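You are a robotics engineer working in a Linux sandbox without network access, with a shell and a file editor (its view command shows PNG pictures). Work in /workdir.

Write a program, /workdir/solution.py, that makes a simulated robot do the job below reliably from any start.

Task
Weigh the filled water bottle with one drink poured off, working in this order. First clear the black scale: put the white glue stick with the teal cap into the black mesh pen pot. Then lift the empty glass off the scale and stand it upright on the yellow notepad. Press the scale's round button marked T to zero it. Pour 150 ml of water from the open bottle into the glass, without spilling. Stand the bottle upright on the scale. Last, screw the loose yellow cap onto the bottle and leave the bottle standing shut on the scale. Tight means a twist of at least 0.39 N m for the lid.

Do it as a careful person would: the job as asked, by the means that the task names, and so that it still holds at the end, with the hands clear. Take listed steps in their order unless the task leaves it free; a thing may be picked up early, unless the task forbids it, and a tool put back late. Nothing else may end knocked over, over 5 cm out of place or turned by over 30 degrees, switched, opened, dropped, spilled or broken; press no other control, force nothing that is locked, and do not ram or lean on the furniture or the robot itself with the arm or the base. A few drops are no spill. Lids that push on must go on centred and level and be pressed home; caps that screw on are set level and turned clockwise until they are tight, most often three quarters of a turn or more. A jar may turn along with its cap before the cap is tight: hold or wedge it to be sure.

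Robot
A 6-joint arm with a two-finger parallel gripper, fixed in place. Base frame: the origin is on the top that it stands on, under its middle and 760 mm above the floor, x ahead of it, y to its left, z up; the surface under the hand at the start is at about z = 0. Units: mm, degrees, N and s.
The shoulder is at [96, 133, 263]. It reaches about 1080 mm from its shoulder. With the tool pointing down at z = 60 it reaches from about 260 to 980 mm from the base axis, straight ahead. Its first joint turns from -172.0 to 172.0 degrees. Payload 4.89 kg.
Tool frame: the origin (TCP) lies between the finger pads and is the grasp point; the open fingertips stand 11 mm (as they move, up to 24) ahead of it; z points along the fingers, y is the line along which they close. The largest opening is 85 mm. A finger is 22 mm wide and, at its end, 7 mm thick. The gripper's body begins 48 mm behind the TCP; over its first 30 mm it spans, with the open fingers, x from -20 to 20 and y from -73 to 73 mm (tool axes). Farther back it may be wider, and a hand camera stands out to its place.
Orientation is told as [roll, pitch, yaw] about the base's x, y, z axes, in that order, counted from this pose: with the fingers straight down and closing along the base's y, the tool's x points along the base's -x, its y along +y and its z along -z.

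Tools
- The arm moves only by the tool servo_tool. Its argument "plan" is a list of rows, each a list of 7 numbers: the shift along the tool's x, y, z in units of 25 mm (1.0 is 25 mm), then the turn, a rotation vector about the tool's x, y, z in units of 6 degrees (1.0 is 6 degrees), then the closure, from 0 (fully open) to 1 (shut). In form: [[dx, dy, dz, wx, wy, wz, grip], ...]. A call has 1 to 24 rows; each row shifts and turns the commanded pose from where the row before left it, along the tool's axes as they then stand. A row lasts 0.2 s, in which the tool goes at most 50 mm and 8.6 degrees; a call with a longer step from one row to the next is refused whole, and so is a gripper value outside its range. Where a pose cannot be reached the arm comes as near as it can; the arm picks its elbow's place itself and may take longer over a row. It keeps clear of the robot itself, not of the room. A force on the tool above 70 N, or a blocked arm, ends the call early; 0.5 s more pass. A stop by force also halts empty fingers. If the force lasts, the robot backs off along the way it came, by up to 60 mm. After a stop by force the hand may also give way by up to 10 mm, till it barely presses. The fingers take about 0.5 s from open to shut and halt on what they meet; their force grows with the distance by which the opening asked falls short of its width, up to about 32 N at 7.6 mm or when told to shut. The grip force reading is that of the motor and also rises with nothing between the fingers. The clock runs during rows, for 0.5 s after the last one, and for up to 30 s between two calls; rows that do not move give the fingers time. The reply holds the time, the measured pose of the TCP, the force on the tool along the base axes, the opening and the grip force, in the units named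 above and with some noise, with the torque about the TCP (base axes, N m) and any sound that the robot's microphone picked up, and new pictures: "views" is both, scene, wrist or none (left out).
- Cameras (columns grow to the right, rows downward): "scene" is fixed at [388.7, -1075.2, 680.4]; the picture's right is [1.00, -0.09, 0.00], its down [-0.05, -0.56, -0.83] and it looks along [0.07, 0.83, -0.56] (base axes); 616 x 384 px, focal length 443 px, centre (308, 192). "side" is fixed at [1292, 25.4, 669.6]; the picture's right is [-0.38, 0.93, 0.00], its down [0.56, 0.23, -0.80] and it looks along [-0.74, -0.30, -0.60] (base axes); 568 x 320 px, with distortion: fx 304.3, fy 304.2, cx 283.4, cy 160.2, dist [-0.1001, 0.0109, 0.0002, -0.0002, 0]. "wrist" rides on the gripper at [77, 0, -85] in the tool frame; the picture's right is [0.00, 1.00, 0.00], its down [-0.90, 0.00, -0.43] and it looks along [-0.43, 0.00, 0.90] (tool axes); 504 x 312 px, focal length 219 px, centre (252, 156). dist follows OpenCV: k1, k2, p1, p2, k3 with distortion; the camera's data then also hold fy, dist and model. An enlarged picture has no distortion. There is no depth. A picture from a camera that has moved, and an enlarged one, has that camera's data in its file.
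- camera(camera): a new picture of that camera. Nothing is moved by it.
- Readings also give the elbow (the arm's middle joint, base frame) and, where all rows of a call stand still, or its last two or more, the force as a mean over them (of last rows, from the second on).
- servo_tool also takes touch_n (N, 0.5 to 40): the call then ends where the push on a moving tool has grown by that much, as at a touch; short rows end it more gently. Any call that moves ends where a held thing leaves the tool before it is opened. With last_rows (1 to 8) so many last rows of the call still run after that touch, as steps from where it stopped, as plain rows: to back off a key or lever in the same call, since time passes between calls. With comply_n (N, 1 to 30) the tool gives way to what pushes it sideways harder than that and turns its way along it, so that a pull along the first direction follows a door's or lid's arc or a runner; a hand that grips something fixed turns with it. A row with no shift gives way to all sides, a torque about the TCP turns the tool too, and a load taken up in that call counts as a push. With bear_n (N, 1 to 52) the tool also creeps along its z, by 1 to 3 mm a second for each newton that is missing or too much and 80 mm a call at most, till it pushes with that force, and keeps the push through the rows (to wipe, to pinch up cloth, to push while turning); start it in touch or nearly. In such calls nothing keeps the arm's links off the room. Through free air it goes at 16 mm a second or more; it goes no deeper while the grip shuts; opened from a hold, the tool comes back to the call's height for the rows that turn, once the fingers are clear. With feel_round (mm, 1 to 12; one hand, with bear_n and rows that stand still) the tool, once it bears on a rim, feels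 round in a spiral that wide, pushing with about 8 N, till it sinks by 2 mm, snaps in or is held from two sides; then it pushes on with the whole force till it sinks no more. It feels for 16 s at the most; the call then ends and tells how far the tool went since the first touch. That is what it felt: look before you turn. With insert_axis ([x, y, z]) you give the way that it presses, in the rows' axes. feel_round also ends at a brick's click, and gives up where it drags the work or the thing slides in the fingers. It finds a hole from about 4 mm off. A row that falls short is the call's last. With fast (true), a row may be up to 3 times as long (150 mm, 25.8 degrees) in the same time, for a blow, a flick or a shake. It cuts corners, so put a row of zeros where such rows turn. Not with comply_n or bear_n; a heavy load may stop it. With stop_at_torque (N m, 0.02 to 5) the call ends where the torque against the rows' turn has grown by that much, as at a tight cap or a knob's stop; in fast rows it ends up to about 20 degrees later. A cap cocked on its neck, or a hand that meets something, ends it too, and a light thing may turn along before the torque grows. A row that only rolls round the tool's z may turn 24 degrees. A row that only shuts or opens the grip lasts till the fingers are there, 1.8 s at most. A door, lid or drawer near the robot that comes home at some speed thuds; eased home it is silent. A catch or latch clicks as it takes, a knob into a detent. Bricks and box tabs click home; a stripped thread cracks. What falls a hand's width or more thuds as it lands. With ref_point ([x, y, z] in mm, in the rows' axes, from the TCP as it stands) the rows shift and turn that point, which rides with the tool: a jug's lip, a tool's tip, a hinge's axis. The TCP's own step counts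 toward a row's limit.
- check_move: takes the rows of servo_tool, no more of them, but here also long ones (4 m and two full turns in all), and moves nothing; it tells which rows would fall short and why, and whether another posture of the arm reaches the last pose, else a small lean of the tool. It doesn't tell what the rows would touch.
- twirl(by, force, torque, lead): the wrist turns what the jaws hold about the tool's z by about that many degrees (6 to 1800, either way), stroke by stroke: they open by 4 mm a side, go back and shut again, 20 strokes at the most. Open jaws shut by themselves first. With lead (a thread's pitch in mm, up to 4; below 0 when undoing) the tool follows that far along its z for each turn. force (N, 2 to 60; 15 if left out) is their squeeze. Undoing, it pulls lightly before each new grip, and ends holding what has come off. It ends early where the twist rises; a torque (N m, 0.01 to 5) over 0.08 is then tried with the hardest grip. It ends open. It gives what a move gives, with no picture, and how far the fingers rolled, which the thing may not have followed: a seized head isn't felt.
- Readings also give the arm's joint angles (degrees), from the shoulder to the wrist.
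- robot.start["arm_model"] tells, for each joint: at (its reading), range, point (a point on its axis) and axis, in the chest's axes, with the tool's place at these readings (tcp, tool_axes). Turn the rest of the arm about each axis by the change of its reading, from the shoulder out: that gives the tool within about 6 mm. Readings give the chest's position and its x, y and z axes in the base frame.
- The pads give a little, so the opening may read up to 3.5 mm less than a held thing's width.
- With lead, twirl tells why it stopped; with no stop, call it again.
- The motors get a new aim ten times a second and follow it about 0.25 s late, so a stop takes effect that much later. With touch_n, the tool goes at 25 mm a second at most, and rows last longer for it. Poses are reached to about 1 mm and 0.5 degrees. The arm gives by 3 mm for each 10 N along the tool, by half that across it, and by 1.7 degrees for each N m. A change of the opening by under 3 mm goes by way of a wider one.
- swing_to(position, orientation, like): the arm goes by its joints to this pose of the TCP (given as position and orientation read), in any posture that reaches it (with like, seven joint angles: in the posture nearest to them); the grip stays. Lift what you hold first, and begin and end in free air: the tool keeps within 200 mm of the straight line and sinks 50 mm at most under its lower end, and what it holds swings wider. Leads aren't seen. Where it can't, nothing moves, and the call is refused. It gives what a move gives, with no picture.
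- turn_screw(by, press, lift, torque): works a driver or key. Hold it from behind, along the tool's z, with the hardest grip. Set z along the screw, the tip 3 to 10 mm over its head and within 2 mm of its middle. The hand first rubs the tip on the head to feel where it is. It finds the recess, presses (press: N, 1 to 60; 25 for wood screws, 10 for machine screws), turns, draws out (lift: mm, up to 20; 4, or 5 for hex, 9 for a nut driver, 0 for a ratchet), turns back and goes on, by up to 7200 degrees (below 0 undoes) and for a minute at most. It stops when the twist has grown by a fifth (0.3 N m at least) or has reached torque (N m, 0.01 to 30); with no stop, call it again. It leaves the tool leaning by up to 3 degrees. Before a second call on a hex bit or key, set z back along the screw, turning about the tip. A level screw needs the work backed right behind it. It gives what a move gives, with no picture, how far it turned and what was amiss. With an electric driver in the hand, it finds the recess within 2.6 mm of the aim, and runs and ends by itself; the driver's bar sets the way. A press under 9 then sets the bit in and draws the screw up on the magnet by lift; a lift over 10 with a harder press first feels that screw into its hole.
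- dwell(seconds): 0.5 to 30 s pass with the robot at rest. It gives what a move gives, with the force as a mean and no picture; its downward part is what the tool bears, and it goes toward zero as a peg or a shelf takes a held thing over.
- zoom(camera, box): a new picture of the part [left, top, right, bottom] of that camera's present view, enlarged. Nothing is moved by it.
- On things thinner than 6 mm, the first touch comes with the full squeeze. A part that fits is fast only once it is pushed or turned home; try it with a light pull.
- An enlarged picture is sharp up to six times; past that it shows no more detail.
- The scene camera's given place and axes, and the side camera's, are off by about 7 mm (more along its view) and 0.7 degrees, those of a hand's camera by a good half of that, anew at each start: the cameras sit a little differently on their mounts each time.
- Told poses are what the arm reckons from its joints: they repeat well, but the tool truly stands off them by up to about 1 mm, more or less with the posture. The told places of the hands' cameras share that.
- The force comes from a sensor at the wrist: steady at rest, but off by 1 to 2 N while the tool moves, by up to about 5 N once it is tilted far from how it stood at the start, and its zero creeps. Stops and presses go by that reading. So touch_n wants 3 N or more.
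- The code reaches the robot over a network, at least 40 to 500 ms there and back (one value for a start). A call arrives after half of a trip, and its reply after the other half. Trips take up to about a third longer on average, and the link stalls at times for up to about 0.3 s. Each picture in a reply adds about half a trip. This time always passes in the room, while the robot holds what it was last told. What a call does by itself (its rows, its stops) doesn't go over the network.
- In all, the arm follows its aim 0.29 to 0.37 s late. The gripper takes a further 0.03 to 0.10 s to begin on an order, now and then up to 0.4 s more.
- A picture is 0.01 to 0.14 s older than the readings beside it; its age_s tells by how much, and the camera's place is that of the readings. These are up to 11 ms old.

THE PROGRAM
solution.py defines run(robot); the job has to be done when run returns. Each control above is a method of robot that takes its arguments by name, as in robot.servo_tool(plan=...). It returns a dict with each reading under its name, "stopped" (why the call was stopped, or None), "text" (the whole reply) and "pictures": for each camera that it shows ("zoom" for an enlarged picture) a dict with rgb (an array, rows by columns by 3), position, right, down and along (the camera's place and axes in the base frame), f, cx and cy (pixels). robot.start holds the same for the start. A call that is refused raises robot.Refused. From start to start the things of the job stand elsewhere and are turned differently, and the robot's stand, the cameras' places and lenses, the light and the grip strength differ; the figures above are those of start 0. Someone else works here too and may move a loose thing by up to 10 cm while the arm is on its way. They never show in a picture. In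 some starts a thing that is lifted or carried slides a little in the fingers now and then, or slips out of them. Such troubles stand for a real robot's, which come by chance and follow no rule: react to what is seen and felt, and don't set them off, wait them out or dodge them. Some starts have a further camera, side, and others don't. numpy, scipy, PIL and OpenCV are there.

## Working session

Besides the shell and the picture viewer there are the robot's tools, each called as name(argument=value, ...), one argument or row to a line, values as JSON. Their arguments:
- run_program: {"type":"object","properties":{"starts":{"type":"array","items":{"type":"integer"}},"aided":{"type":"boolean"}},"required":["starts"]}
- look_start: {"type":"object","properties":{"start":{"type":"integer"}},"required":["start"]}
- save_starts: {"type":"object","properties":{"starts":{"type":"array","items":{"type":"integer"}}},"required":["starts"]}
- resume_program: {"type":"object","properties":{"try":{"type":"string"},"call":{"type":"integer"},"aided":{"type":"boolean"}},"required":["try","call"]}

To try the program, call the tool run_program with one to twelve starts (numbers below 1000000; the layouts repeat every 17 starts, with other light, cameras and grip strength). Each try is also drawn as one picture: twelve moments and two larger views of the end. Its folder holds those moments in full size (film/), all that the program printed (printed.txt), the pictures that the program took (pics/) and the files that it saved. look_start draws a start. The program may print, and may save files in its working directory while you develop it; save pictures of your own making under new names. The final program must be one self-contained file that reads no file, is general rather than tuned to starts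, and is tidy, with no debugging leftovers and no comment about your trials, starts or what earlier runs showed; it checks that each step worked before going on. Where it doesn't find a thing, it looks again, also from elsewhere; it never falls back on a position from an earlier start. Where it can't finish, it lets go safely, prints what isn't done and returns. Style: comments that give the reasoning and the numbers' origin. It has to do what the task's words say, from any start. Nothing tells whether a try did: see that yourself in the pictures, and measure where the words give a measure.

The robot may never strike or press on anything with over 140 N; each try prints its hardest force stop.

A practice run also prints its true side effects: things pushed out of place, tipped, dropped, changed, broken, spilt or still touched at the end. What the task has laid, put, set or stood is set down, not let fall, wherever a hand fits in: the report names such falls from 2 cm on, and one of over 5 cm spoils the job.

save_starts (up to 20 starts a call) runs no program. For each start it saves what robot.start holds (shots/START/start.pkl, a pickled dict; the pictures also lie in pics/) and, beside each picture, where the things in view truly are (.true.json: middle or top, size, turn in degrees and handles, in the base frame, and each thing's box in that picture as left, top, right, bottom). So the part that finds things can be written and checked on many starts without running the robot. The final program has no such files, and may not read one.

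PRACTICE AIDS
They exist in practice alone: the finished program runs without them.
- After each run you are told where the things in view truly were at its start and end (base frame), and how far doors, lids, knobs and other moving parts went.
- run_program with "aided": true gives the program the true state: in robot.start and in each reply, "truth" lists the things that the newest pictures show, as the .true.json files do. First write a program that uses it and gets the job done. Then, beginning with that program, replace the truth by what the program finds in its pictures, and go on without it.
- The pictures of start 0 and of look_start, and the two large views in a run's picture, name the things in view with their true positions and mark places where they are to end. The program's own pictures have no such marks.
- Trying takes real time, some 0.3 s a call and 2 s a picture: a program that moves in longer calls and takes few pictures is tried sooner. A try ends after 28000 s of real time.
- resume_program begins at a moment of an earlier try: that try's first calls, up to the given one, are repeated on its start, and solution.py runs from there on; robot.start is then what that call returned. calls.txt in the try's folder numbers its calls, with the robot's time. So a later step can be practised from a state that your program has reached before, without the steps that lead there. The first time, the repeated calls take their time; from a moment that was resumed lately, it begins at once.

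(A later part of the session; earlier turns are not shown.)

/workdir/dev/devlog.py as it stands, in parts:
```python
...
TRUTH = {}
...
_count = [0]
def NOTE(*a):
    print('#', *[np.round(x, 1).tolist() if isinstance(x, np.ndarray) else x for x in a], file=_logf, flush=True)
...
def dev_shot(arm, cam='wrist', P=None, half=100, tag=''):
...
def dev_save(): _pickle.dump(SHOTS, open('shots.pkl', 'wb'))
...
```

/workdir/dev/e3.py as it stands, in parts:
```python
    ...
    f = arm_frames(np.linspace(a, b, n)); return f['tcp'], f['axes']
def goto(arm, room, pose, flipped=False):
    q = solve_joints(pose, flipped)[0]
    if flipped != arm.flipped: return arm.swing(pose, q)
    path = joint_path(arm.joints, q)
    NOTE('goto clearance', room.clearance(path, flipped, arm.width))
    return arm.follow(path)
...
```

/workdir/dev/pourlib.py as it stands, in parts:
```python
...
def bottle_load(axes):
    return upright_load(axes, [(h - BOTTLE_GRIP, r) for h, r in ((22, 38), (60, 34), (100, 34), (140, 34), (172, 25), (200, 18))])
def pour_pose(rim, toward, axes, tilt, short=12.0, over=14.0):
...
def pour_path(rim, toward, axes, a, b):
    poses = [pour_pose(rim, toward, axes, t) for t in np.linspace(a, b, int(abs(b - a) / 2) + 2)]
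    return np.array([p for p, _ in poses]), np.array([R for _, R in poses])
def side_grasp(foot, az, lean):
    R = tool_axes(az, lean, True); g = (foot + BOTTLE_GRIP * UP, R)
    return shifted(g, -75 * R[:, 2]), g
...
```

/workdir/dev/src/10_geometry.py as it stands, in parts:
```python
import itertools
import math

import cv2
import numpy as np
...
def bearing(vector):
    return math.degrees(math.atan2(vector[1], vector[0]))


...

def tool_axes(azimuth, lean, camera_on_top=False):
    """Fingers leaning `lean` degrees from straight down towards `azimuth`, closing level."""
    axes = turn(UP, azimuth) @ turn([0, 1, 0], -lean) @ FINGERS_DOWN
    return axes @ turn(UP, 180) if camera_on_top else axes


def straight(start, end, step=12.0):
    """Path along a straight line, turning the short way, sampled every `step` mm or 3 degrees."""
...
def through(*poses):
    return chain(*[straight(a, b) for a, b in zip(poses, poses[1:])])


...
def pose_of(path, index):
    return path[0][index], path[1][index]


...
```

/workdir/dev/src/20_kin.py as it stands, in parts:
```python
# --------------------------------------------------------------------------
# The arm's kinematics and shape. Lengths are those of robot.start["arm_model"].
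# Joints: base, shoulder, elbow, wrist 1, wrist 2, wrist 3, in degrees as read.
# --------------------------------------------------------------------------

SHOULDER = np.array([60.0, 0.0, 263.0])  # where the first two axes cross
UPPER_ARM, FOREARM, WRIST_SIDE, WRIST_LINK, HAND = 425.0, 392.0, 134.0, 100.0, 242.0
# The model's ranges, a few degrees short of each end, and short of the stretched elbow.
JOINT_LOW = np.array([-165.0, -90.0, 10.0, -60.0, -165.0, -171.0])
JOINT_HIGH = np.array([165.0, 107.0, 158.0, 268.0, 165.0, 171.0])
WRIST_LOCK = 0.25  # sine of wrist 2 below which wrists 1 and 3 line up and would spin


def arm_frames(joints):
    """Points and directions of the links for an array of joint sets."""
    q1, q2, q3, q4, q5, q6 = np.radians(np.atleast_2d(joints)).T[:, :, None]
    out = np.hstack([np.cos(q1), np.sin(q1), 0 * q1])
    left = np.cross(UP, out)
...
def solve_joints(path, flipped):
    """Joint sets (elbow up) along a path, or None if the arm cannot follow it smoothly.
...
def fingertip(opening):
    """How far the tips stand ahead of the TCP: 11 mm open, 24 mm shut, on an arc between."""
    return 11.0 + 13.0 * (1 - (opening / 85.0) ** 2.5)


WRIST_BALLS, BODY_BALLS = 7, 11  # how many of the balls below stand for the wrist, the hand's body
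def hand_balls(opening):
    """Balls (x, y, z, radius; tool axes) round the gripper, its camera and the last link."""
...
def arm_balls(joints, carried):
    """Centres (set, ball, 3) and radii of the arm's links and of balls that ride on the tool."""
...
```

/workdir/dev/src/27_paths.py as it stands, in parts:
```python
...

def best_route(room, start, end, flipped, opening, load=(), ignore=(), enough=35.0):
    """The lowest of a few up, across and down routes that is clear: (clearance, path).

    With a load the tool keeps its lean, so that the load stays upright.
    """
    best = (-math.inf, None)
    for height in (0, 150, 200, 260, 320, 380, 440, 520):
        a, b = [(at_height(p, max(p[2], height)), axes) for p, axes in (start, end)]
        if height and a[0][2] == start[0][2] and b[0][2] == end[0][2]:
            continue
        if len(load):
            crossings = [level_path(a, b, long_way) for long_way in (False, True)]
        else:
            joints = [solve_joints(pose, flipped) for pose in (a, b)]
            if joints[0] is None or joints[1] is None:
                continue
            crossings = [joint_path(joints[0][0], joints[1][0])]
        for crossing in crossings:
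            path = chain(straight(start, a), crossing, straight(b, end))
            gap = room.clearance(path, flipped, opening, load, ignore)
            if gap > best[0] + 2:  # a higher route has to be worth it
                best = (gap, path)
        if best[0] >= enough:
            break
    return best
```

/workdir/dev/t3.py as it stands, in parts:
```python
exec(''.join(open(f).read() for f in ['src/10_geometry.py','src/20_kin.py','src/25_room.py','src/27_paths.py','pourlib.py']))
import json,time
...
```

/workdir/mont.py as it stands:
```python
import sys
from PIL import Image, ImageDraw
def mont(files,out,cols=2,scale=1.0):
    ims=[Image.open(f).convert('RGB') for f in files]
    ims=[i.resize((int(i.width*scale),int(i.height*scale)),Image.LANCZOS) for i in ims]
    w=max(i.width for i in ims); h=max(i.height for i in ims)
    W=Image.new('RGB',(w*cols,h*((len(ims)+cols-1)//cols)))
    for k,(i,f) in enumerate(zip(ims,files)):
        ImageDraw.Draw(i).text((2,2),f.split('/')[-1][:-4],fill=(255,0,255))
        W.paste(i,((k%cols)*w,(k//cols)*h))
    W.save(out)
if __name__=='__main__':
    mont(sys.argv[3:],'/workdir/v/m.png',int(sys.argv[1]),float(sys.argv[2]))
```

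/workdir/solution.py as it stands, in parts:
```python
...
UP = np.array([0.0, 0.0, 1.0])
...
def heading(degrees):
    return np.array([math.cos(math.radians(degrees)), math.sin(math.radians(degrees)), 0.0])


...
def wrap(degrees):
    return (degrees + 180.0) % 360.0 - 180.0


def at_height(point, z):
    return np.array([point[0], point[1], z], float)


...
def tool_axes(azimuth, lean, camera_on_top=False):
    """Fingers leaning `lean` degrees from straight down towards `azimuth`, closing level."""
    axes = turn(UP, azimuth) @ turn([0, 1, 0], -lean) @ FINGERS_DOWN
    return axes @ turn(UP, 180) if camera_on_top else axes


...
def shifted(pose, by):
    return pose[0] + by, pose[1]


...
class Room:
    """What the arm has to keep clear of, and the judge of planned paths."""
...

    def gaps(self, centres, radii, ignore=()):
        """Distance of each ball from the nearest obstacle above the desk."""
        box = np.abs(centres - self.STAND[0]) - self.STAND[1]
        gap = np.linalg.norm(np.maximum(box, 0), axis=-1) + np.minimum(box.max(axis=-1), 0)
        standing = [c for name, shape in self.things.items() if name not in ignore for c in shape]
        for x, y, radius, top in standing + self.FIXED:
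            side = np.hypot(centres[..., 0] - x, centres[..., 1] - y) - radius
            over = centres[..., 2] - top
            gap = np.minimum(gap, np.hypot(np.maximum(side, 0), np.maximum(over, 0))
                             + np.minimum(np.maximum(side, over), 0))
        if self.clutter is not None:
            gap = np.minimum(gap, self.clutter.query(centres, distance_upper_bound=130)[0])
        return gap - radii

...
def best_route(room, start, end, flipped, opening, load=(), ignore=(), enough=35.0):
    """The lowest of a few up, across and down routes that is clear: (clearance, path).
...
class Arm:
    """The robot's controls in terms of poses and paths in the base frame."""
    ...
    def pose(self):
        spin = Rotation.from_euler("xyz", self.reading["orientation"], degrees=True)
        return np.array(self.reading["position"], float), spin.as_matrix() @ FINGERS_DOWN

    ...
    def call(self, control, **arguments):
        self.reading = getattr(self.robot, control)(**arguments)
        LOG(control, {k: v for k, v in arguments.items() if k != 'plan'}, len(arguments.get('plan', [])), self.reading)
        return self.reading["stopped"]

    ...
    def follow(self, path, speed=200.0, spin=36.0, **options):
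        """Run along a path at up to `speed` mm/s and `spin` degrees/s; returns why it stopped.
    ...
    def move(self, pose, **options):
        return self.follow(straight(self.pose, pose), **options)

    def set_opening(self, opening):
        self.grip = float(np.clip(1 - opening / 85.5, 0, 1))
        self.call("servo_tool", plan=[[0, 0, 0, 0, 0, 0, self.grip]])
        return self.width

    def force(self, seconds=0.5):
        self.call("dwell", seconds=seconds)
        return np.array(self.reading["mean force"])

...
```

View /workdir/v/m.png

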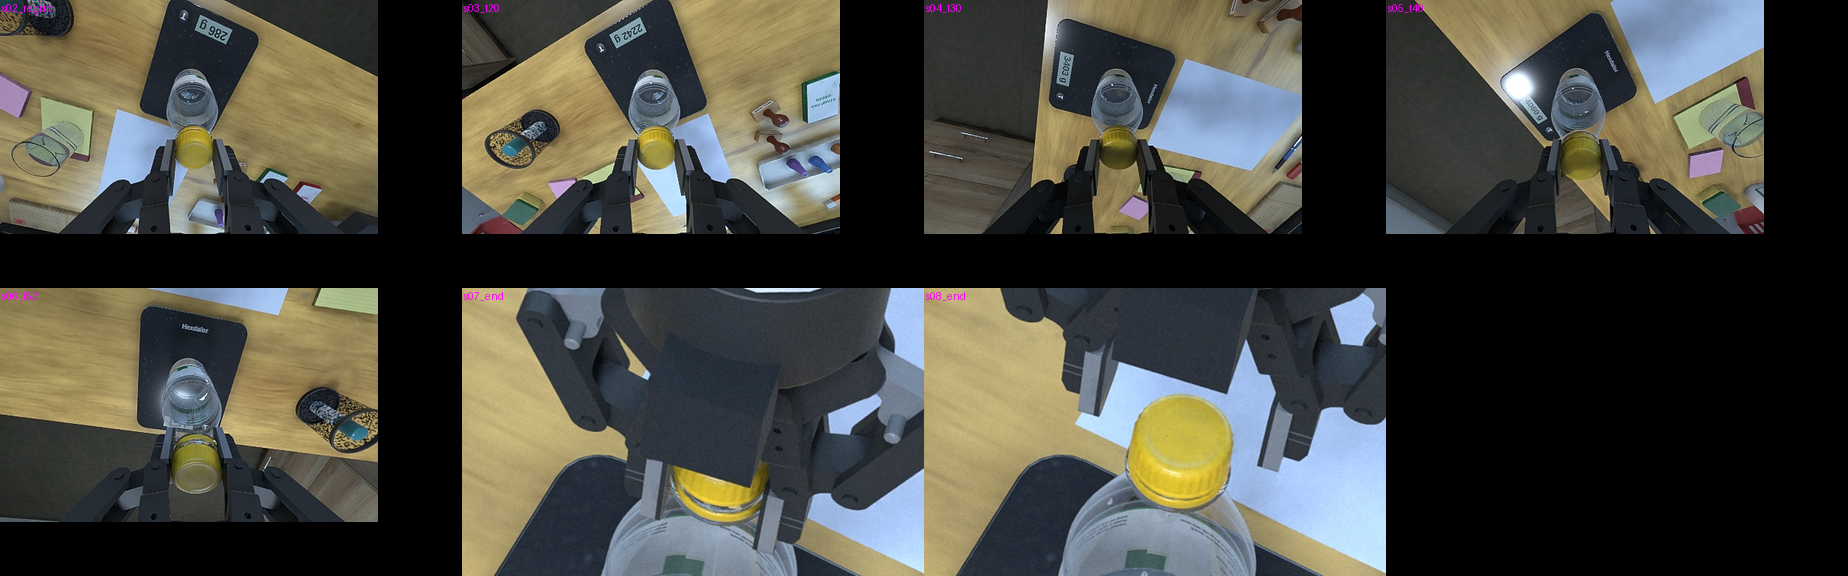

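```bash
cd /workdir/dev; cat > e7.py <<'E'
def tr(*names): NOTE(*[(n, TRUTH[n]['centre'], TRUTH[n]['yaw'], TRUTH[n]['tilt']) for n in names if n in TRUTH], 'rel', wrap(TRUTH['water bottle']['yaw'] - TRUTH['lid']['yaw']))
def run(robot):
    arm = Arm(robot); room = Room(); _count[0] = 234
    arm.start_pics = {'scene': dev_shot(arm, 'scene', tag='sc')}
    b = np.array([652., -351, 18]); R = tool_axes(90, 0)
    arm.move((at_height(b, 270), R)); arm.set_opening(22); arm.move((at_height(b, 264), R), speed=20); arm.force(1)
    arm.move((at_height(b, 250), R), speed=8, touch_n=4); arm.force(1)
    dev_shot(arm, 'wrist', tag='regrip'); tr('lid', 'water bottle')
    for f in (30, 52):
        arm.call('servo_tool', plan=[[0, 0, 0, 0, 0, 0, arm.grip]] * 10, bear_n=f)
        for i in range(2):
            arm.call('servo_tool', plan=[[0, 0, 0, 0, 0, 0.5, arm.grip]] * 8, bear_n=f, stop_at_torque=0.45)
            arm.force(0.5)
            tr('lid', 'water bottle')
        dev_shot(arm, 'wrist', tag='t%d' % f)
    arm.call('servo_tool', plan=[[0, 0, 0.04, 0, 0, 0, arm.grip]] * 3); arm.force(0.5)
    for i in range(2):
        arm.call('servo_tool', plan=[[0, 0, 0, 0, 0, 0.5, arm.grip]] * 8, stop_at_torque=0.45)
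        arm.force(0.5)
        tr('lid', 'water bottle')
    dev_shot(arm, 'scene', b + 213 * UP, 45, 'end')
    arm.call('servo_tool', plan=[[0, 0, -0.1, 0, 0, 0, arm.grip]] * 12); arm.force(1)
    arm.move(shifted(arm.pose, 60 * UP)); dev_shot(arm, 'scene', b + 213 * UP, 45, 'end'); tr('lid', 'water bottle')
    dev_save()
E
cat src/10*.py src/2*.py src/30*.py devlog.py pourlib.py e7.py > ../solution.py
```

```text
(no output)
```

resume_program(
  try="008_start7",
  call=234,
  aided=true,
)

```text
start 7: the program ran to its end; ended at 535 s after 32 calls; force stops 0; side effects: none; picture: runs/009_start7/film.png
truly, at the start (base frame, mm): glue stick middle [683.0, -389.0, 67.0], turned -39.0 degrees; empty pen pot middle [924.0, -375.0, 49.0], turned -179.0 degrees; tumbler middle [610.0, -379.0, 64.0], turned 84.0 degrees; small notepad middle [875.0, -135.0, 4.0], turned 3.0 degrees; kitchen scale tare button middle [705.0, -451.0, 19.0], slid to -0.0 (shut 0.0, open 2.0); water bottle middle [360.0, -368.0, 107.0], turned 141.0 degrees; kitchen scale pan top [650.0, -347.0, 18.0], turned 0.0 degrees
truly, at the end (base frame, mm): glue stick middle [923.0, -376.0, 53.0], turned -39.0 degrees; empty pen pot middle [924.0, -375.0, 49.0], turned -180.0 degrees; tumbler middle [870.0, -133.0, 54.0], turned 83.0 degrees; small notepad middle [875.0, -135.0, 4.0], turned 3.0 degrees; kitchen scale tare button middle [705.0, -451.0, 19.0], slid to -0.0 (shut 0.0, open 2.0); water bottle middle [655.0, -357.0, 125.0], turned -87.0 degrees; lid middle [655.0, -357.0, 228.0], turned -6.0 degrees; kitchen scale middle [650.0, -365.0, 9.0], turned 0.0 degrees; well done stamp middle [460.0, -190.0, 35.0], turned 14.0 degrees; blank sheet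 middle [675.0, -85.0, 0.0], its own corners [[570.0, -233.0, 0.0], [780.0, -234.0, 0.0], [780.0, 63.0, 0.0], [570.0, 63.0, 0.0]], 100% lying open; thank you stamp middle [465.0, -120.0, 35.0], turned -27.0 degrees
truly, parts that move: kitchen scale tare button slides from 0 (shut) to 2 (open) mm: -0 at the start, -0 to -0 on the way, -0 at the end
```

```bash
cd /workdir/runs/009_start7; cut -c1-250 log.txt ; python3 /workdir/mont.py 3 0.75 s0[2-9]*.png
```

```text
236 473.1 sv  15 p 651.1,-349.5,265.6 o 0,-0.1,5 F -0.8,0.8,0 M -0.12,-0.11,-0.02 w 50.0 0.0
237 477.2 sv  15 p 652.3,-351.1,270.2 o 0.1,-0.1,89.9 F -0.3,1,0.1 M -0.13,-0.05,-0.01 w 50.0 0.0
238 478.7 sv  1 p 652.3,-351.1,270.2 o 0.1,-0.1,89.9 F -0.28,1.19,0.33 M -0.15,-0.07,0.01 w 22.0 0.1
239 480.7 sv  5 p 651.8,-351.3,263.8 o 0.1,-0.1,89.9 F -1.1,0.9,1.3 M -0.13,-0.18,0.01 w 22.0 0.1
240 482.6 dw   p 651.8,-351.3,263.8 o 0.1,-0.1,89.9 F -0.83,1.01,1.2 M -0.16,-0.12,0.01 w 22.0 0.0
241 485.1 sv touch_n=4 12 p 651.8,-351.5,258.5 o -0.1,0.3,89.9 F -0.3,0.8,1 M -0.06,-0.03,0.01 w 22.0 0.1 | stopped in row 9: the force on the tool changed by as much as was asked; the commanded pose now lies on the row's line, as far along as the to
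242 487.0 dw   p 651.8,-351.5,258.5 o -0.1,0.3,89.9 F -0.51,0.93,1.26 M -0.14,-0.07,0.02 w 22.0 0.3
# ('lid', [652.0, -351.0, 228.0], 112.0, 0) ('water bottle', [652.0, -351.0, 125.0], 26.0, 0) rel -86.0
244 490.8 sv bear_n=30 10 p 653.1,-352.4,258 o -0.4,0.6,89.9 F -2.39,2.26,25.45 M 0.04,0.13,-0.01 w 22.8 3.2
245 494.8 sv bear_n=30 stop_at_torque=0.45 8 p 653.5,-352.8,257.8 o -0.9,0.4,66.6 F -2.1,1.2,29.9 M -0.08,-0.13,0.22 w 23.2 4.5
246 496.1 dw   p 653.5,-352.9,257.8 o -0.9,0.4,66.3 F -1.57,1.17,29.85 M -0.09,-0.01,0.09 w 23.2 3.6
# ('lid', [654.0, -353.0, 228.0], 88.0, 0) ('water bottle', [654.0, -353.0, 124.0], 3.0, 0) rel -85.0
247 499.2 sv bear_n=30 stop_at_torque=0.45 8 p 653.1,-352.8,257.8 o -0.9,-0.2,42.8 F -0.6,1.3,30.5 M -0.02,0.01,0.23 w 23.2 4.7
248 500.5 dw   p 653.2,-352.8,257.7 o -0.9,-0.2,42.5 F -0.72,1.54,30.5 M -0.01,-0.05,0.16 w 23.2 4.8
# ('lid', [654.0, -353.0, 228.0], 65.0, 0) ('water bottle', [654.0, -353.0, 124.0], -21.0, 0) rel -86.0
250 504.1 sv bear_n=52 10 p 653.6,-352.9,257.4 o -1.4,-0.1,42.1 F -2.78,3.82,49.07 M -0.05,0.02,0.02 w 25.2 10.2
251 507.7 sv bear_n=52 stop_at_torque=0.45 8 p 655,-354.3,257.3 o -1.5,-0.7,18.7 F 0.5,0.9,50.8 M -0.25,-0.05,0.36 w 25.2 10.2
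252 509.1 dw   p 654.7,-354.5,257.3 o -1.5,-0.9,18.2 F 0.6,1.29,50.83 M -0.24,-0.1,0.13 w 25.2 10.1
# ('lid', [656.0, -356.0, 228.0], 41.0, 0) ('water bottle', [657.0, -356.0, 124.0], -42.0, 0) rel -83.0
253 512.5 sv bear_n=52 stop_at_torque=0.45 8 p 654.7,-354.5,257.3 o -1.3,-1.2,-5.2 F -2.5,0.3,51.5 M -0.3,0.04,0.39 w 24.8 9.3
254 513.9 dw   p 654.7,-354.5,257.3 o -1.3,-1.2,-5.7 F -2.52,0.18,51.52 M -0.25,0.04,0.18 w 24.8 9.1
# ('lid', [656.0, -356.0, 228.0], 18.0, 0) ('water bottle', [656.0, -357.0, 124.0], -64.0, 0) rel -82.0
256 516.1 sv  3 p 654.5,-354.8,257.2 o -1.3,-1.3,-5.9 F -1.4,1.9,57.4 M -0.33,0.11,0.04 w 25.2 10.3
257 517.5 dw   p 654.5,-354.8,257.2 o -1.3,-1.3,-6 F -1.47,1.59,57.24 M -0.29,0.1,0.02 w 25.2 10.4
258 521.2 sv stop_at_torque=0.45 8 p 654.9,-354.9,258.3 o -1.3,-1.4,-28.7 F -0.7,0.3,6.8 M 0,-0.01,-0.01 w 22.0 0.0 | stopped in row 8: the torque grew by the amount asked; the commanded pose is now the measured one
259 522.6 dw   p 654.8,-355,258.5 o -1.2,-1.5,-28.9 F -0.39,0.58,5.44 M -0.03,0.04,0.01 w 22.0 0.0
# ('lid', [656.0, -357.0, 228.0], -5.0, 0) ('water bottle', [655.0, -357.0, 125.0], -86.0, 0) rel -81.0
260 525.2 sv stop_at_torque=0.45 8 p 655,-354.9,259.4 o -0.6,-1.7,-52.9 F -1.7,1.1,6.9 M 0,-0.19,0.02 w 22.0 0.3
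261 526.6 dw   p 655.1,-355,259.4 o -0.4,-1.8,-52.8 F -1.72,0.98,6.73 M -0.02,-0.16,0.01 w 22.0 0.0
# ('lid', [662.0, -357.0, 229.0], -6.0, 2) ('water bottle', [659.0, -357.0, 125.0], -87.0, 2) rel -81.0
263 530.5 sv  12 p 654.6,-353.3,286.2 o -0.6,-1.7,-52.8 F -0.7,0.6,-0.1 M -0.08,-0.1,0.01 w 22.0 0.1
264 532.4 dw   p 654.6,-353.4,286.1 o -0.6,-1.7,-52.8 F -0.37,0.83,-0.18 M -0.12,-0.11,0.01 w 22.0 0.0
265 534.4 sv  5 p 654.3,-353.6,346.6 o -0.6,-1.8,-52.8 F -0.6,0.7,0.1 M -0.11,-0.09,-0.02 w 22.0 0.0
# ('lid', [655.0, -357.0, 228.0], -6.0, 0) ('water bottle', [655.0, -357.0, 125.0], -87.0, 0) rel -81.0
```

```bash
cd /workdir/dev; cat > e8.py <<'E'
def go(arm, room, pose, flipped, load=(), ignore=(), **k):
    gap, path = best_route(room, arm.pose, pose, flipped, arm.width, load, ignore)
    return arm.follow(path, **k)
def run(robot):
    arm = Arm(robot); room = Room(); _count[0] = 106; arm.grip = 1.0
    arm.start_pics = {'scene': dev_shot(arm, 'scene', tag='sc')}
    g = np.array([870., -133, 100]); pan = np.array([650., -347, 18])
    room.things = dict(pot=[(924, -375, 41, 102)], glass=[(870, -133, 40, 100)])
    lean = 70; R = tool_axes(-30, lean, True); load = bottle_load(R)
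    def tilt():
        a = arm.pose[1] @ R.T @ UP
        return math.degrees(math.atan2(a @ heading(60), a[2]))
    put = side_grasp(pan, -40, lean)[1]
    def weigh(tag):
        go(arm, room, shifted(put, 10 * UP), True, load, speed=150, spin=25)
        arm.move(shifted(put, -5 * UP), speed=8, touch_n=3); arm.set_opening(86); arm.force(5)
        dev_shot(arm, 'scene', pan + [0, -100, 0], 60, tag); NOTE(TRUTH['water bottle'])
        arm.move(put, speed=10); arm.set_opening(0); arm.move(shifted(put, 30 * UP), speed=60)
    weigh('w0')
    for t, hold in ((78, 8), (81, 8), (83, 8), (84.5, 8), (84.5, 25), (86, 8)):
        go(arm, room, pour_pose(g, 60, R, 0), True, load, speed=150, spin=25)
        arm.follow(pour_path(g, 60, R, 0, 70), spin=20)
        arm.follow(pour_path(g, 60, R, 70, t), spin=3)
        arm.force(hold); th = tilt(); NOTE('TILT', t, hold, round(th, 2))
        arm.follow(pour_path(g, 60, R, t, 0), spin=20)
        weigh('t%.2f_h%d' % (th, hold))
    dev_save()
E
cat src/10*.py src/2*.py src/30*.py devlog.py pourlib.py e8.py > ../solution.py
```

```text
(no output)
```

resume_program(
  try="006_start7",
  call=106,
  aided=true,
)

```text
start 7: the program ran to its end; ended at 548 s after 96 calls; force stops 0; side effects: water bottle is still touched; picture: runs/010_start7/film.png
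truly, at the start (base frame, mm): glue stick middle [683.0, -389.0, 67.0], turned -39.0 degrees; empty pen pot middle [924.0, -375.0, 49.0], turned -179.0 degrees; tumbler middle [610.0, -379.0, 64.0], turned 84.0 degrees; small notepad middle [875.0, -135.0, 4.0], turned 3.0 degrees; kitchen scale tare button middle [705.0, -451.0, 19.0], slid to -0.0 (shut 0.0, open 2.0); water bottle middle [360.0, -368.0, 107.0], turned 141.0 degrees; kitchen scale pan top [650.0, -347.0, 18.0], turned 0.0 degrees
truly, at the end (base frame, mm): glue stick middle [923.0, -376.0, 53.0], turned -39.0 degrees; empty pen pot middle [924.0, -375.0, 49.0], turned -180.0 degrees; tumbler middle [870.0, -133.0, 54.0], turned 83.0 degrees; small notepad middle [875.0, -135.0, 4.0], turned 3.0 degrees; kitchen scale tare button middle [705.0, -451.0, 19.0], slid to -0.0 (shut 0.0, open 2.0); water bottle middle [654.0, -350.0, 153.0], turned -176.0 degrees; kitchen scale pan top [650.0, -347.0, 18.0], turned 0.0 degrees; kitchen scale middle [650.0, -365.0, 9.0], turned 0.0 degrees; well done stamp middle [460.0, -190.0, 35.0], turned 14.0 degrees; blank sheet middle [675.0, -85.0, 0.0], its own corners [[570.0, -233.0, 0.0], [780.0, -234.0, 0.0], [780.0, 63.0, 0.0], [570.0, 63.0, 0.0]], 100% lying open; thank you stamp middle [465.0, -120.0, 35.0], turned -27.0 degrees; lid of the green ink pad middle [350.0, -165.0, 10.0], turned -3.0 degrees; green ink pad middle [348.0, -165.0, 6.0], turned -3.0 degrees; lid middle [280.0, -340.0, 7.0], turned 0.0 degrees; sticky notes middle [1000.0, -185.0, 5.0], turned -17.0 degrees; purple flower stamp middle [421.0, -8.0, 26.0], turned 75.0 degrees
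truly, parts that move: kitchen scale tare button slides from 0 (shut) to 2 (open) mm: -0 at the start, -0 to -0 on the way, -0 at the end; spray bottle trigger turns from 0 (shut) to 20 (open) degrees: -0 at the start, -0 to -0 on the way, -0 at the end
```

```bash
cd /workdir/runs/010_start7; grep "#" log.txt | cut -c1-250 ; python3 /workdir/mont.py 4 0.4 s0[2-9]*.png
```

```text
# {'name': 'water bottle', 'centre': [650.0, -347.0, 125.0], 'size': [64.0, 64.0, 213.0], 'yaw': -177.0, 'tilt': 0, 'foot_top_z': [18.0, 231.0]}
# TILT 78 8 77.79
# {'name': 'water bottle', 'centre': [651.0, -347.0, 125.0], 'size': [64.0, 64.0, 213.0], 'yaw': -177.0, 'tilt': 0, 'foot_top_z': [18.0, 231.0]}
# TILT 81 8 80.73
# {'name': 'water bottle', 'centre': [652.0, -348.0, 125.0], 'size': [64.0, 64.0, 213.0], 'yaw': -176.0, 'tilt': 0, 'foot_top_z': [18.0, 231.0]}
# TILT 83 8 83.29
# {'name': 'water bottle', 'centre': [652.0, -349.0, 125.0], 'size': [64.0, 64.0, 213.0], 'yaw': -177.0, 'tilt': 0, 'foot_top_z': [18.0, 231.0]}
# TILT 84.5 8 84.43
# {'name': 'water bottle', 'centre': [652.0, -350.0, 125.0], 'size': [64.0, 64.0, 213.0], 'yaw': -176.0, 'tilt': 0, 'foot_top_z': [18.0, 231.0]}
# TILT 84.5 25 84.28
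# {'name': 'water bottle', 'centre': [653.0, -352.0, 125.0], 'size': [64.0, 64.0, 213.0], 'yaw': -175.0, 'tilt': 0, 'foot_top_z': [18.0, 231.0]}
# TILT 86 8 85.88
# {'name': 'water bottle', 'centre': [654.0, -349.0, 125.0], 'size': [64.0, 64.0, 213.0], 'yaw': -174.0, 'tilt': 0, 'foot_top_z': [18.0, 231.0]}
```

View /workdir/v/m.png

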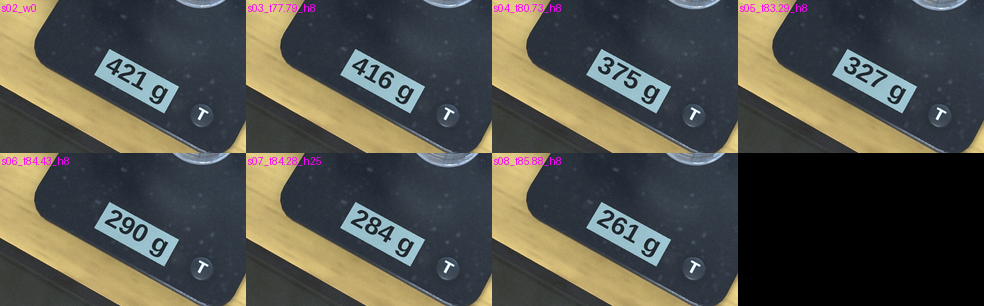

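```bash
cd /workdir/dev/src && python3 - <<'E'
s=open('20_kin.py').read()
s=s.replace('''    """How far the tips stand ahead of the TCP: 11 mm open, 24 mm shut, on an arc between."""
    return 11.0 + 13.0 * (1 - (opening / 85.0) ** 2.5)''','''    """How far the tips stand ahead of the TCP: they swing on 57 mm links, from 11 to 24 mm."""
    return math.sqrt(57.0 ** 2 - (opening / 2 - 6) ** 2) - 33.3''')
open('20_kin.py','w').write(s)
s=open('10_geometry.py').read()
s=s.replace("import math\n","import math\nfrom collections import namedtuple\n")
open('10_geometry.py','w').write(s)
E
cat > 15_things.py <<'E'
# --------------------------------------------------------------------------
# The things of the job: their make, in mm. Where they are comes from pictures alone.
# Each is given by its foot, the middle of its underside.
# --------------------------------------------------------------------------

STICK_RADIUS, STICK_HEIGHT, STICK_CAP = 12.3, 97.0, 42.0
POT_RADIUS, POT_HEIGHT, POT_FLOOR = 40.0, 98.0, 4.0
GLASS_RADIUS, GLASS_HEIGHT = 39.0, 92.0
PAD_SIZE, PAD_HEIGHT = (105.0, 148.0), 8.0
SCALE_SIZE, SCALE_HEIGHT = (170.0, 220.0), 18.0
# Places on the scale, from its middle: to the right and away from someone who reads it.
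PAN, BUTTON, DISPLAY = (0.0, 18.0), (55.0, -86.0), (-10.0, -86.0)
BUTTON_HEIGHT, BUTTON_TRAVEL = 21.0, 2.0
CAP_RADIUS, CAP_HEIGHT = 16.0, 13.0
BOTTLE_HEIGHT, LIP_RADIUS = 213.0, 13.0
COLLAR_RADIUS, COLLAR_HEIGHT = 15.5, 200.0  # the yellow ring under the thread
BOTTLE_OUTLINE = np.array([(0, 32), (140, 32), (190, 16.5), (202, 16.5), (203, 14), (213, 14)])

# Upright cylinders (radius, height) that enclose each thing, for the collision tests.
BULK = {"stick": [(13, STICK_HEIGHT)], "pot": [(41, POT_HEIGHT + 4)], "cap": [(17, CAP_HEIGHT)],
        "glass": [(41, GLASS_HEIGHT)], "bottle": [(33, 165), (22, 190), (18, BOTTLE_HEIGHT + 4)]}


E
cat > 25_room.py <<'E'
class Room:
    """Where things stand, and how closely a planned path passes them."""

    # The robot's own column and the mast on its stand, as (x, y, radius, top), and the stand.
    FIXED = [(60, 0, 85, 330), (-81, -160, 45, 1500)]
    STAND_MIDDLE, STAND_HALF = np.array([15.0, -22.0, 50.0]), np.array([150.0, 170.0, 50.0])

    def __init__(self):
        self.feet = {}       # thing -> its foot
        self.clutter = None  # search tree of points on everything else that stands up

    def gaps(self, centres, radii, ignore):
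        """Distance of each ball from the nearest obstacle above the desk."""
        box = np.abs(centres - self.STAND_MIDDLE) - self.STAND_HALF
        gap = np.linalg.norm(np.maximum(box, 0), axis=-1) + np.minimum(box.max(axis=-1), 0)
        standing = [(foot[0], foot[1], radius, foot[2] + height)
                    for name, foot in self.feet.items() if name not in ignore
                    for radius, height in BULK.get(name, ())]
        for x, y, radius, top in standing + self.FIXED:
            side = np.hypot(centres[..., 0] - x, centres[..., 1] - y) - radius
            over = centres[..., 2] - top
            gap = np.minimum(gap, np.hypot(np.maximum(side, 0), np.maximum(over, 0))
                             + np.minimum(np.maximum(side, over), 0))
        if self.clutter is not None:
            gap = np.minimum(gap, self.clutter.query(centres, distance_upper_bound=115)[0])
        return gap - radii

    def clearance(self, path, flipped, opening, load=(), ignore=()):
        """Least gap along a path in mm; minus infinity if the arm cannot follow it.

        `load` holds balls round a carried thing. Only the links and the gripper's body are
        tested against the desk itself, since fingers and load are meant to go down to it.
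        """
        joints = solve_joints(path, flipped)
        if joints is None:
            return -math.inf
        carried = np.vstack([hand_balls(opening), np.reshape(load, (-1, 4))])
        centres, radii = arm_balls(joints, carried)
        links = len(radii) - len(carried)
        body = slice(0, links + BODY_BALLS)
        arm = slice(0, links - WRIST_BALLS)
        front = np.r_[links:links + BODY_BALLS - 4, links + BODY_BALLS:len(radii)]
        itself = (np.linalg.norm(centres[:, arm, None] - centres[:, None, front], axis=-1)
                  - radii[arm, None] - radii[front])
        return min(self.gaps(centres[:, 2:], radii[2:], ignore).min(),
                   (centres[:, body, 2] - radii[body]).min(), itself.min() + 10)


E
python3 - <<'E'
s=open('27_paths.py').read()
s='''# --------------------------------------------------------------------------
# Planning
# --------------------------------------------------------------------------

AMPLE = 35.0  # a gap in mm beyond which more room is worth nothing
TIGHT = 3.0   # the least gap that is driven at all; the balls are already generous

# How a thing is held: the tool's lean and roll, the wrist's posture, the distance from the
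# thing's top down to the grasp, and a price in mm of clearance for awkward holds.
Hold = namedtuple("Hold", "lean camera_on_top flipped depth price")
# One stop of the hand: it comes in at `entry`, works at `work` and goes on from `exit`.
Visit = namedtuple("Visit", "entry work exit path detail")
# A kind of stop: ways(hold, axes) lists its visits; the rest is for the collision test.
Stage = namedtuple("Stage", "ways opening loaded ignore")


'''+s.replace(", ignore=(), enough=35.0):",", ignore=()):").replace(">= enough",">= AMPLE")
s+='''def ranked_visits(room, hold, stage, load):
    """The best ways to make one stop, from all round: [(score, visit)], best first."""
    found = []
    for azimuth in range(-180, 180, 10):
        axes = tool_axes(azimuth, hold.lean, hold.camera_on_top)
        for visit in stage.ways(hold, axes):
            joints = solve_joints(visit.work, hold.flipped)
            if joints is None:
                continue
            gap = room.clearance(visit.path, hold.flipped, stage.opening,
                                 load if stage.loaded else (), stage.ignore)
            # Among clear ways prefer a square wrist, far from its lock and its ends.
            strain = 3 * abs(math.cos(math.radians(joints[0, 4]))) + abs(joints[0, 5]) / 90
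            if gap > TIGHT:
                found.append((min(gap, AMPLE) - strain, visit))
    return sorted(found, key=lambda entry: -entry[0])[:6]


def plan_transfer(room, name, holds, stages, load_of, start=None):
    """Choose a hold and a visit for each stage so that the worst gap is as wide as it can be.

    `start` is the pose from which the thing is already being carried. Returns (hold, visits),
    or None if nothing is clear.
    """
    best_score, best = -math.inf, None
    for hold in sorted(holds, key=lambda h: h.price):
        if best_score >= AMPLE - 4 - hold.price:
            break
        load, options, legs = load_of(hold), [], {}
        for stage in stages:
            options.append(ranked_visits(room, hold, stage, load) if all(options) else [])
        combinations = sorted(itertools.product(*options), key=lambda c: (
            -min(score for score, _ in c), -sum(score for score, _ in c)))
        for combination in combinations[:40]:
            score = min(score for score, _ in combination) - hold.price
            visits = [visit for _, visit in combination]
            exits = [start] + [visit.exit for visit in visits]
            for leave, visit, stage in zip(exits, visits, stages):
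                if leave is not None and score > best_score:
                    key = (id(leave), id(visit))
                    if key not in legs:
                        legs[key] = best_route(room, leave, visit.entry, hold.flipped,
                                               stage.opening, load, (name,))[0]
                    score = min(score, legs[key] - hold.price if legs[key] > TIGHT else -math.inf)
            if score > best_score + 1:
                best_score, best = score, (hold, visits)
    NOTE('plan', name, round(best_score, 1), best and best[0], best and [(round(bearing(v.work[1][:, 1]) + (90 if best[0].camera_on_top else -90)), v.detail) for v in best[1]])
    return best


def upright_load(hold, balls):
    """Balls round an upright thing, given as (depth below its top, radius), in tool axes."""
    down = tool_axes(0, hold.lean, hold.camera_on_top).T @ -UP
    return np.array([[*(down * (depth - hold.depth)), radius] for depth, radius in balls])


def from_above(work, rise):
    """A visit that goes straight down to `work` and straight up again."""
    above = shifted(work, rise * UP)
    return Visit(above, work, above, straight(above, work), None)


'''
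open('27_paths.py','w').write(s)
E
cat > 28_ways.py <<'E'
# ---- the glue stick ----

STICK_PAST = 11.5  # the stick is held this far ahead of the TCP, 12 mm behind the fingertips
STICK_OPENING = 52.0
# A far pot is reached only with a leaning hand. The more it leans, the nearer to its top the
# stick must be held, or the fingers would meet the pot's rim before the stick is down.
STICK_HOLDS = [Hold(lean, on_top, False, depth, lean / 6 + (2 if on_top == (lean < 40) else 0))
               for lean, depth in ((0, 10), (15, 10), (30, 10), (45, 4), (55, 2), (63, 2))
               for on_top in (False, True)]


def stick_load(hold):
    axis = tool_axes(0, hold.lean, hold.camera_on_top).T @ UP
    return upright_load(hold, [(depth, 15) for depth in (12, 36, 60, 84)]) + [0, 0, STICK_PAST, 0] + 0 * axis[0]


def stick_pose(foot, hold, axes):
    return foot + (STICK_HEIGHT - hold.depth) * UP - STICK_PAST * axes[:, 2], axes


def take_stick(foot):
    return Stage(lambda hold, axes: [from_above(stick_pose(foot, hold, axes), 70)],
                 STICK_OPENING, False, ("stick",))


def put_stick(pot):
    def ways(hold, axes):
        # With a far pot, 8 mm off its middle towards the robot gains reach and still fits.
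        nearer = 8 * heading(bearing(axes[:, 2])) if hold.lean > 40 else 0
        return [from_above(stick_pose(pot + POT_FLOOR * UP - nearer, hold, axes), POT_HEIGHT + 35)]
    return Stage(ways, 36.0, False, ("stick", "pot"))


# ---- the glass ----

GLASS_HOLDS = [Hold(lean, False, False, 14.0, lean / 6) for lean in (0, 15, 28, 40)]


def glass_load(hold):
    return upright_load(hold, [(20, 44), (60, 44)])


def glass_stage(foot):
    def ways(hold, axes):
        return [from_above((foot + (GLASS_HEIGHT - hold.depth) * UP, axes), 60)]
    return Stage(ways, 85.0, False, ("glass",))


# ---- the bottle ----

# Held from the side on its label, a little above its centre of mass. A hand that dips by 10 to
# 20 degrees keeps the wrist over the things on the desk; with more, the palm would touch.
BOTTLE_HOLDS = [Hold(lean, True, flipped, 110.0, price + (0 if flipped else 2))
                for lean, price in ((70, 0), (80, 3)) for flipped in (True, False)]
POUR_TILT = 85.3


def bottle_load(hold):
    return upright_load(hold, [(13, 18), (41, 25), (73, 34), (113, 34), (153, 34), (188, 36)])


def beside_bottle(foot, hold, axes):
    """The grasp of a standing bottle, the pose before it and the pose with the bottle lifted."""
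    grasp = (foot + (BOTTLE_HEIGHT - hold.depth) * UP, axes)
    return grasp, shifted(grasp, 20 * UP - 75 * axes[:, 2]), shifted(grasp, 50 * UP)


def take_bottle(foot):
    def ways(hold, axes):
        grasp, before, lifted = beside_bottle(foot, hold, axes)
        return [Visit(before, grasp, lifted,
                      through(shifted(before, 110 * UP), before, grasp, lifted), None)]
    return Stage(ways, 85.0, False, ("bottle",))


def put_bottle(foot):
    def ways(hold, axes):
        grasp, before, lifted = beside_bottle(foot, hold, axes)
        return [Visit(lifted, grasp, before,
                      through(lifted, grasp, before, shifted(before, 110 * UP)), None)]
    return Stage(ways, 85.0, False, ("bottle",))


def pour_path(glass, toward, axes, lip, tilts):
    """Poses that tip the bottle towards `toward`, its lip as low over the glass as is safe.

    `lip` is the way from the TCP to the middle of the mouth while the bottle is upright. The
    lip ends 12 mm short of the glass's middle, since the stream leaps forward. The bottle's
    outline stays 14 mm from the rim and 45 mm over the desk, and it starts beside the glass.
    """
    ahead, tilts = heading(toward), np.asarray(tilts, float)
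    sin, cos = np.sin(np.radians(tilts))[:, None], np.cos(np.radians(tilts))[:, None]
    short = 12 + 70 * np.clip(1 - tilts[:, None] / 65, 0, 1) ** 1.5
    height = np.linspace(0, BOTTLE_HEIGHT, 72)
    along, out = height - BOTTLE_HEIGHT, np.interp(height, *BOTTLE_OUTLINE.T) - LIP_RADIUS
    outside = np.maximum(short - along * sin - out * cos - GLASS_RADIUS, 0)
    floor = np.where(outside < 14, glass[2] + GLASS_HEIGHT
                     + np.sqrt(np.maximum(14 ** 2 - outside ** 2, 0)), 45.0)
    edge = at_height(glass, 0) - short * ahead + np.outer((floor - along * cos + out * sin).max(1), UP)
    tipped = Rotation.from_rotvec(np.outer(tilts, np.cross(UP, ahead)), degrees=True).as_matrix()
    return edge - tipped @ (lip + LIP_RADIUS * ahead), tipped @ axes


def tilt_range(start, end):
    return np.linspace(start, end, int(abs(end - start) / 2.5) + 2)


def pour_stage(glass):
    def ways(hold, axes):
        # Tipping to either side puts one finger under the bottle, so it cannot pivot in the grip.
        for side in (-90, 90):
            toward = bearing(axes[:, 2]) + side
            path = pour_path(glass, toward, axes, hold.depth * UP, tilt_range(0, POUR_TILT + 4))
            yield Visit(pose_of(path, 0), pose_of(path, -1), pose_of(path, 0), path, toward)
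    return Stage(ways, 60.0, True, ("bottle", "glass"))


E
sed -i 's/    axis = tool_axes(0, hold.lean, hold.camera_on_top).T @ UP\n//; s/ + \[0, 0, STICK_PAST, 0\] + 0 \* axis\[0\]/ + [0, 0, STICK_PAST, 0]/' 28_ways.py; sed -i '/^    axis = tool_axes(0, hold.lean, hold.camera_on_top).T @ UP$/d' 28_ways.py
cd ..; cat > offl.py <<'E'
import json,time,glob,pickle
def NOTE(*a): print('   #',*a)
def LOG(*a): pass
exec(''.join(open(f).read() for f in sorted(glob.glob('/workdir/dev/src/[12]*.py'))))
def truth(s):
    return {t['name']:np.array(t.get('centre',t.get('top')),float) for c in ('scene','side','wrist') for t in json.load(open(f'/workdir/shots/{s}/pics/000_{c}.true.json'))['things']}
def true_clutter(off):
    lamp=np.array([942,-25,346])+off
    pts=[lamp+np.array([r*math.cos(a),r*math.sin(a),h]) for a in np.arange(0,6.3,.2) for r,h in ((80,-40),(80,0),(60,40),(40,100))]
    for (x,y,r,top) in [(465,-120,25,70),(460,-190,25,70),(1162,-73,45,290)]:
        pts+=[off+[x+r*math.cos(a),y+r*math.sin(a),z] for a in np.arange(0,6.3,.5) for z in np.linspace(20,top,8)]
    return cKDTree(pts)
E
cat > t4.py <<'E'
exec(open('offl.py').read())
for s in range(17):
    T=truth(s); off=T['kitchen scale pan']-[650,-347,18]
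    room=Room(); room.clutter=true_clutter(off)
    F=room.feet=dict(bottle=at_height(T['water bottle'],0),pot=at_height(T['empty pen pot'],0),glass=at_height(T['tumbler'],18),stick=at_height(T['glue stick'],18),cap=np.array([280,-340,0])+off)
    pad=at_height(T['small notepad'],8); print(s); t=time.time()
    plan_transfer(room,'stick',STICK_HOLDS,[take_stick(F['stick']),put_stick(F['pot'])],stick_load); del F['stick']
    plan_transfer(room,'glass',GLASS_HOLDS,[glass_stage(F['glass']),glass_stage(pad)],glass_load); F['glass']=pad
    plan_transfer(room,'bottle',BOTTLE_HOLDS,[take_bottle(F['bottle']),pour_stage(pad),put_bottle(T['kitchen scale pan'])],bottle_load)
    print('   t',round(time.time()-t,1))
E
python3 t4.py | sed -e 's/Hold(lean=//; s/camera_on_top=//; s/flipped=//; s/depth=.*price=[0-9.]*)//; s/, None//g; s/   # plan//' | paste - - - - - 
```

```text
0	 stick 28.0 30, False, False,  [(-40), (-40)]	 glass 34.9 0, False, False,  [(-40), (-20)]	 bottle 18.0 70, True, True,  [(260), (-30, 60.0), (-40)]	   t 2.4
1	 stick 27.4 30, False, False,  [(80), (-30)]	 glass 30.0 15, False, False,  [(-40), (10)]	 bottle 18.0 70, True, True,  [(-70), (-10, 80.0), (-40)]	   t 1.7
2	 stick 30.5 15, False, False,  [(-60), (-30)]	 glass 35.0 0, False, False,  [(-50), (-30)]	 bottle 18.0 70, True, True,  [(-80), (-20, 70.0), (-40)]	   t 1.7
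3	 stick 20.7 30, False, False,  [(-80), (-30)]	 glass 30.0 15, False, False,  [(-40), (10)]	 bottle 18.0 70, True, True,  [(250), (-10, 80.0), (-40)]	   t 2.2
4	 stick 23.1 55, True, False,  [(90), (-10)]	 glass 30.1 15, False, False,  [(-40), (10)]	 bottle 16.0 70, True, False,  [(100), (80, -10.0), (90)]	   t 1.2
5	 stick 25.0 45, True, False,  [(130), (-10)]	 glass 30.1 15, False, False,  [(-90), (10)]	 bottle 18.0 70, True, True,  [(-50), (-10, 80.0), (-40)]	   t 1.6
6	 stick 33.0 0, False, False,  [(-40), (-40)]	 glass 30.0 15, False, False,  [(-70), (10)]	 bottle 18.0 70, True, True,  [(-70), (10, 100.0), (-40)]	   t 1.5
7	 stick 15.2 15, False, False,  [(-190), (-30)]	 glass 30.0 15, False, False,  [(-70), (10)]	 bottle 18.0 70, True, True,  [(-70), (-20, 70.0), (-40)]	   t 2.7
8	 stick 33.0 0, False, False,  [(-50), (-40)]	 glass 30.3 28, False, False,  [(-40), (-30)]	 bottle 18.0 70, True, True,  [(-60), (-20, -110.0), (-40)]	   t 1.3
9	 stick 25.0 45, True, False,  [(130), (-10)]	 glass 30.1 15, False, False,  [(-120), (10)]	 bottle 18.0 70, True, True,  [(-50), (-10, 80.0), (-40)]	   t 1.4
10	 stick 33.0 0, False, False,  [(-40), (-30)]	 glass 22.7 28, False, False,  [(-100), (20)]	 bottle 18.0 70, True, True,  [(-80), (-50, 40.0), (-40)]	   t 4.3
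11	 stick 33.0 0, False, False,  [(10), (-40)]	 glass 35.0 0, False, False,  [(-50), (-30)]	 bottle 18.0 70, True, True,  [(-70), (-30, -120.0), (-40)]	   t 1.2
12	 stick 30.5 15, False, False,  [(-10), (-40)]	 glass 30.0 15, False, False,  [(-50), (10)]	 bottle 18.0 70, True, True,  [(-70), (-10, 80.0), (-40)]	   t 1.7
13	 stick 30.5 15, False, False,  [(-40), (-30)]	 glass 30.0 15, False, False,  [(-40), (10)]	 bottle 18.0 70, True, True,  [(-90), (-20, 70.0), (-40)]	   t 2.0
14	 stick 23.8 30, False, False,  [(-90), (-20)]	 glass 30.1 15, False, False,  [(-50), (10)]	 bottle 18.0 70, True, True,  [(-60), (-10, 80.0), (-40)]	   t 1.9
15	 stick 28.8 0, False, False,  [(20), (-40)]	 glass 22.7 28, False, False,  [(-40), (20)]	 bottle 17.2 70, True, True,  [(-80), (-50, 40.0), (-40)]	   t 4.3
16	 stick 33.0 0, False, False,  [(-30), (-40)]	 glass 25.9 40, False, False,  [(-250), (10)]	 bottle 16.0 70, True, False,  [(90), (50, -40.0), (90)]	   t 4.4
```

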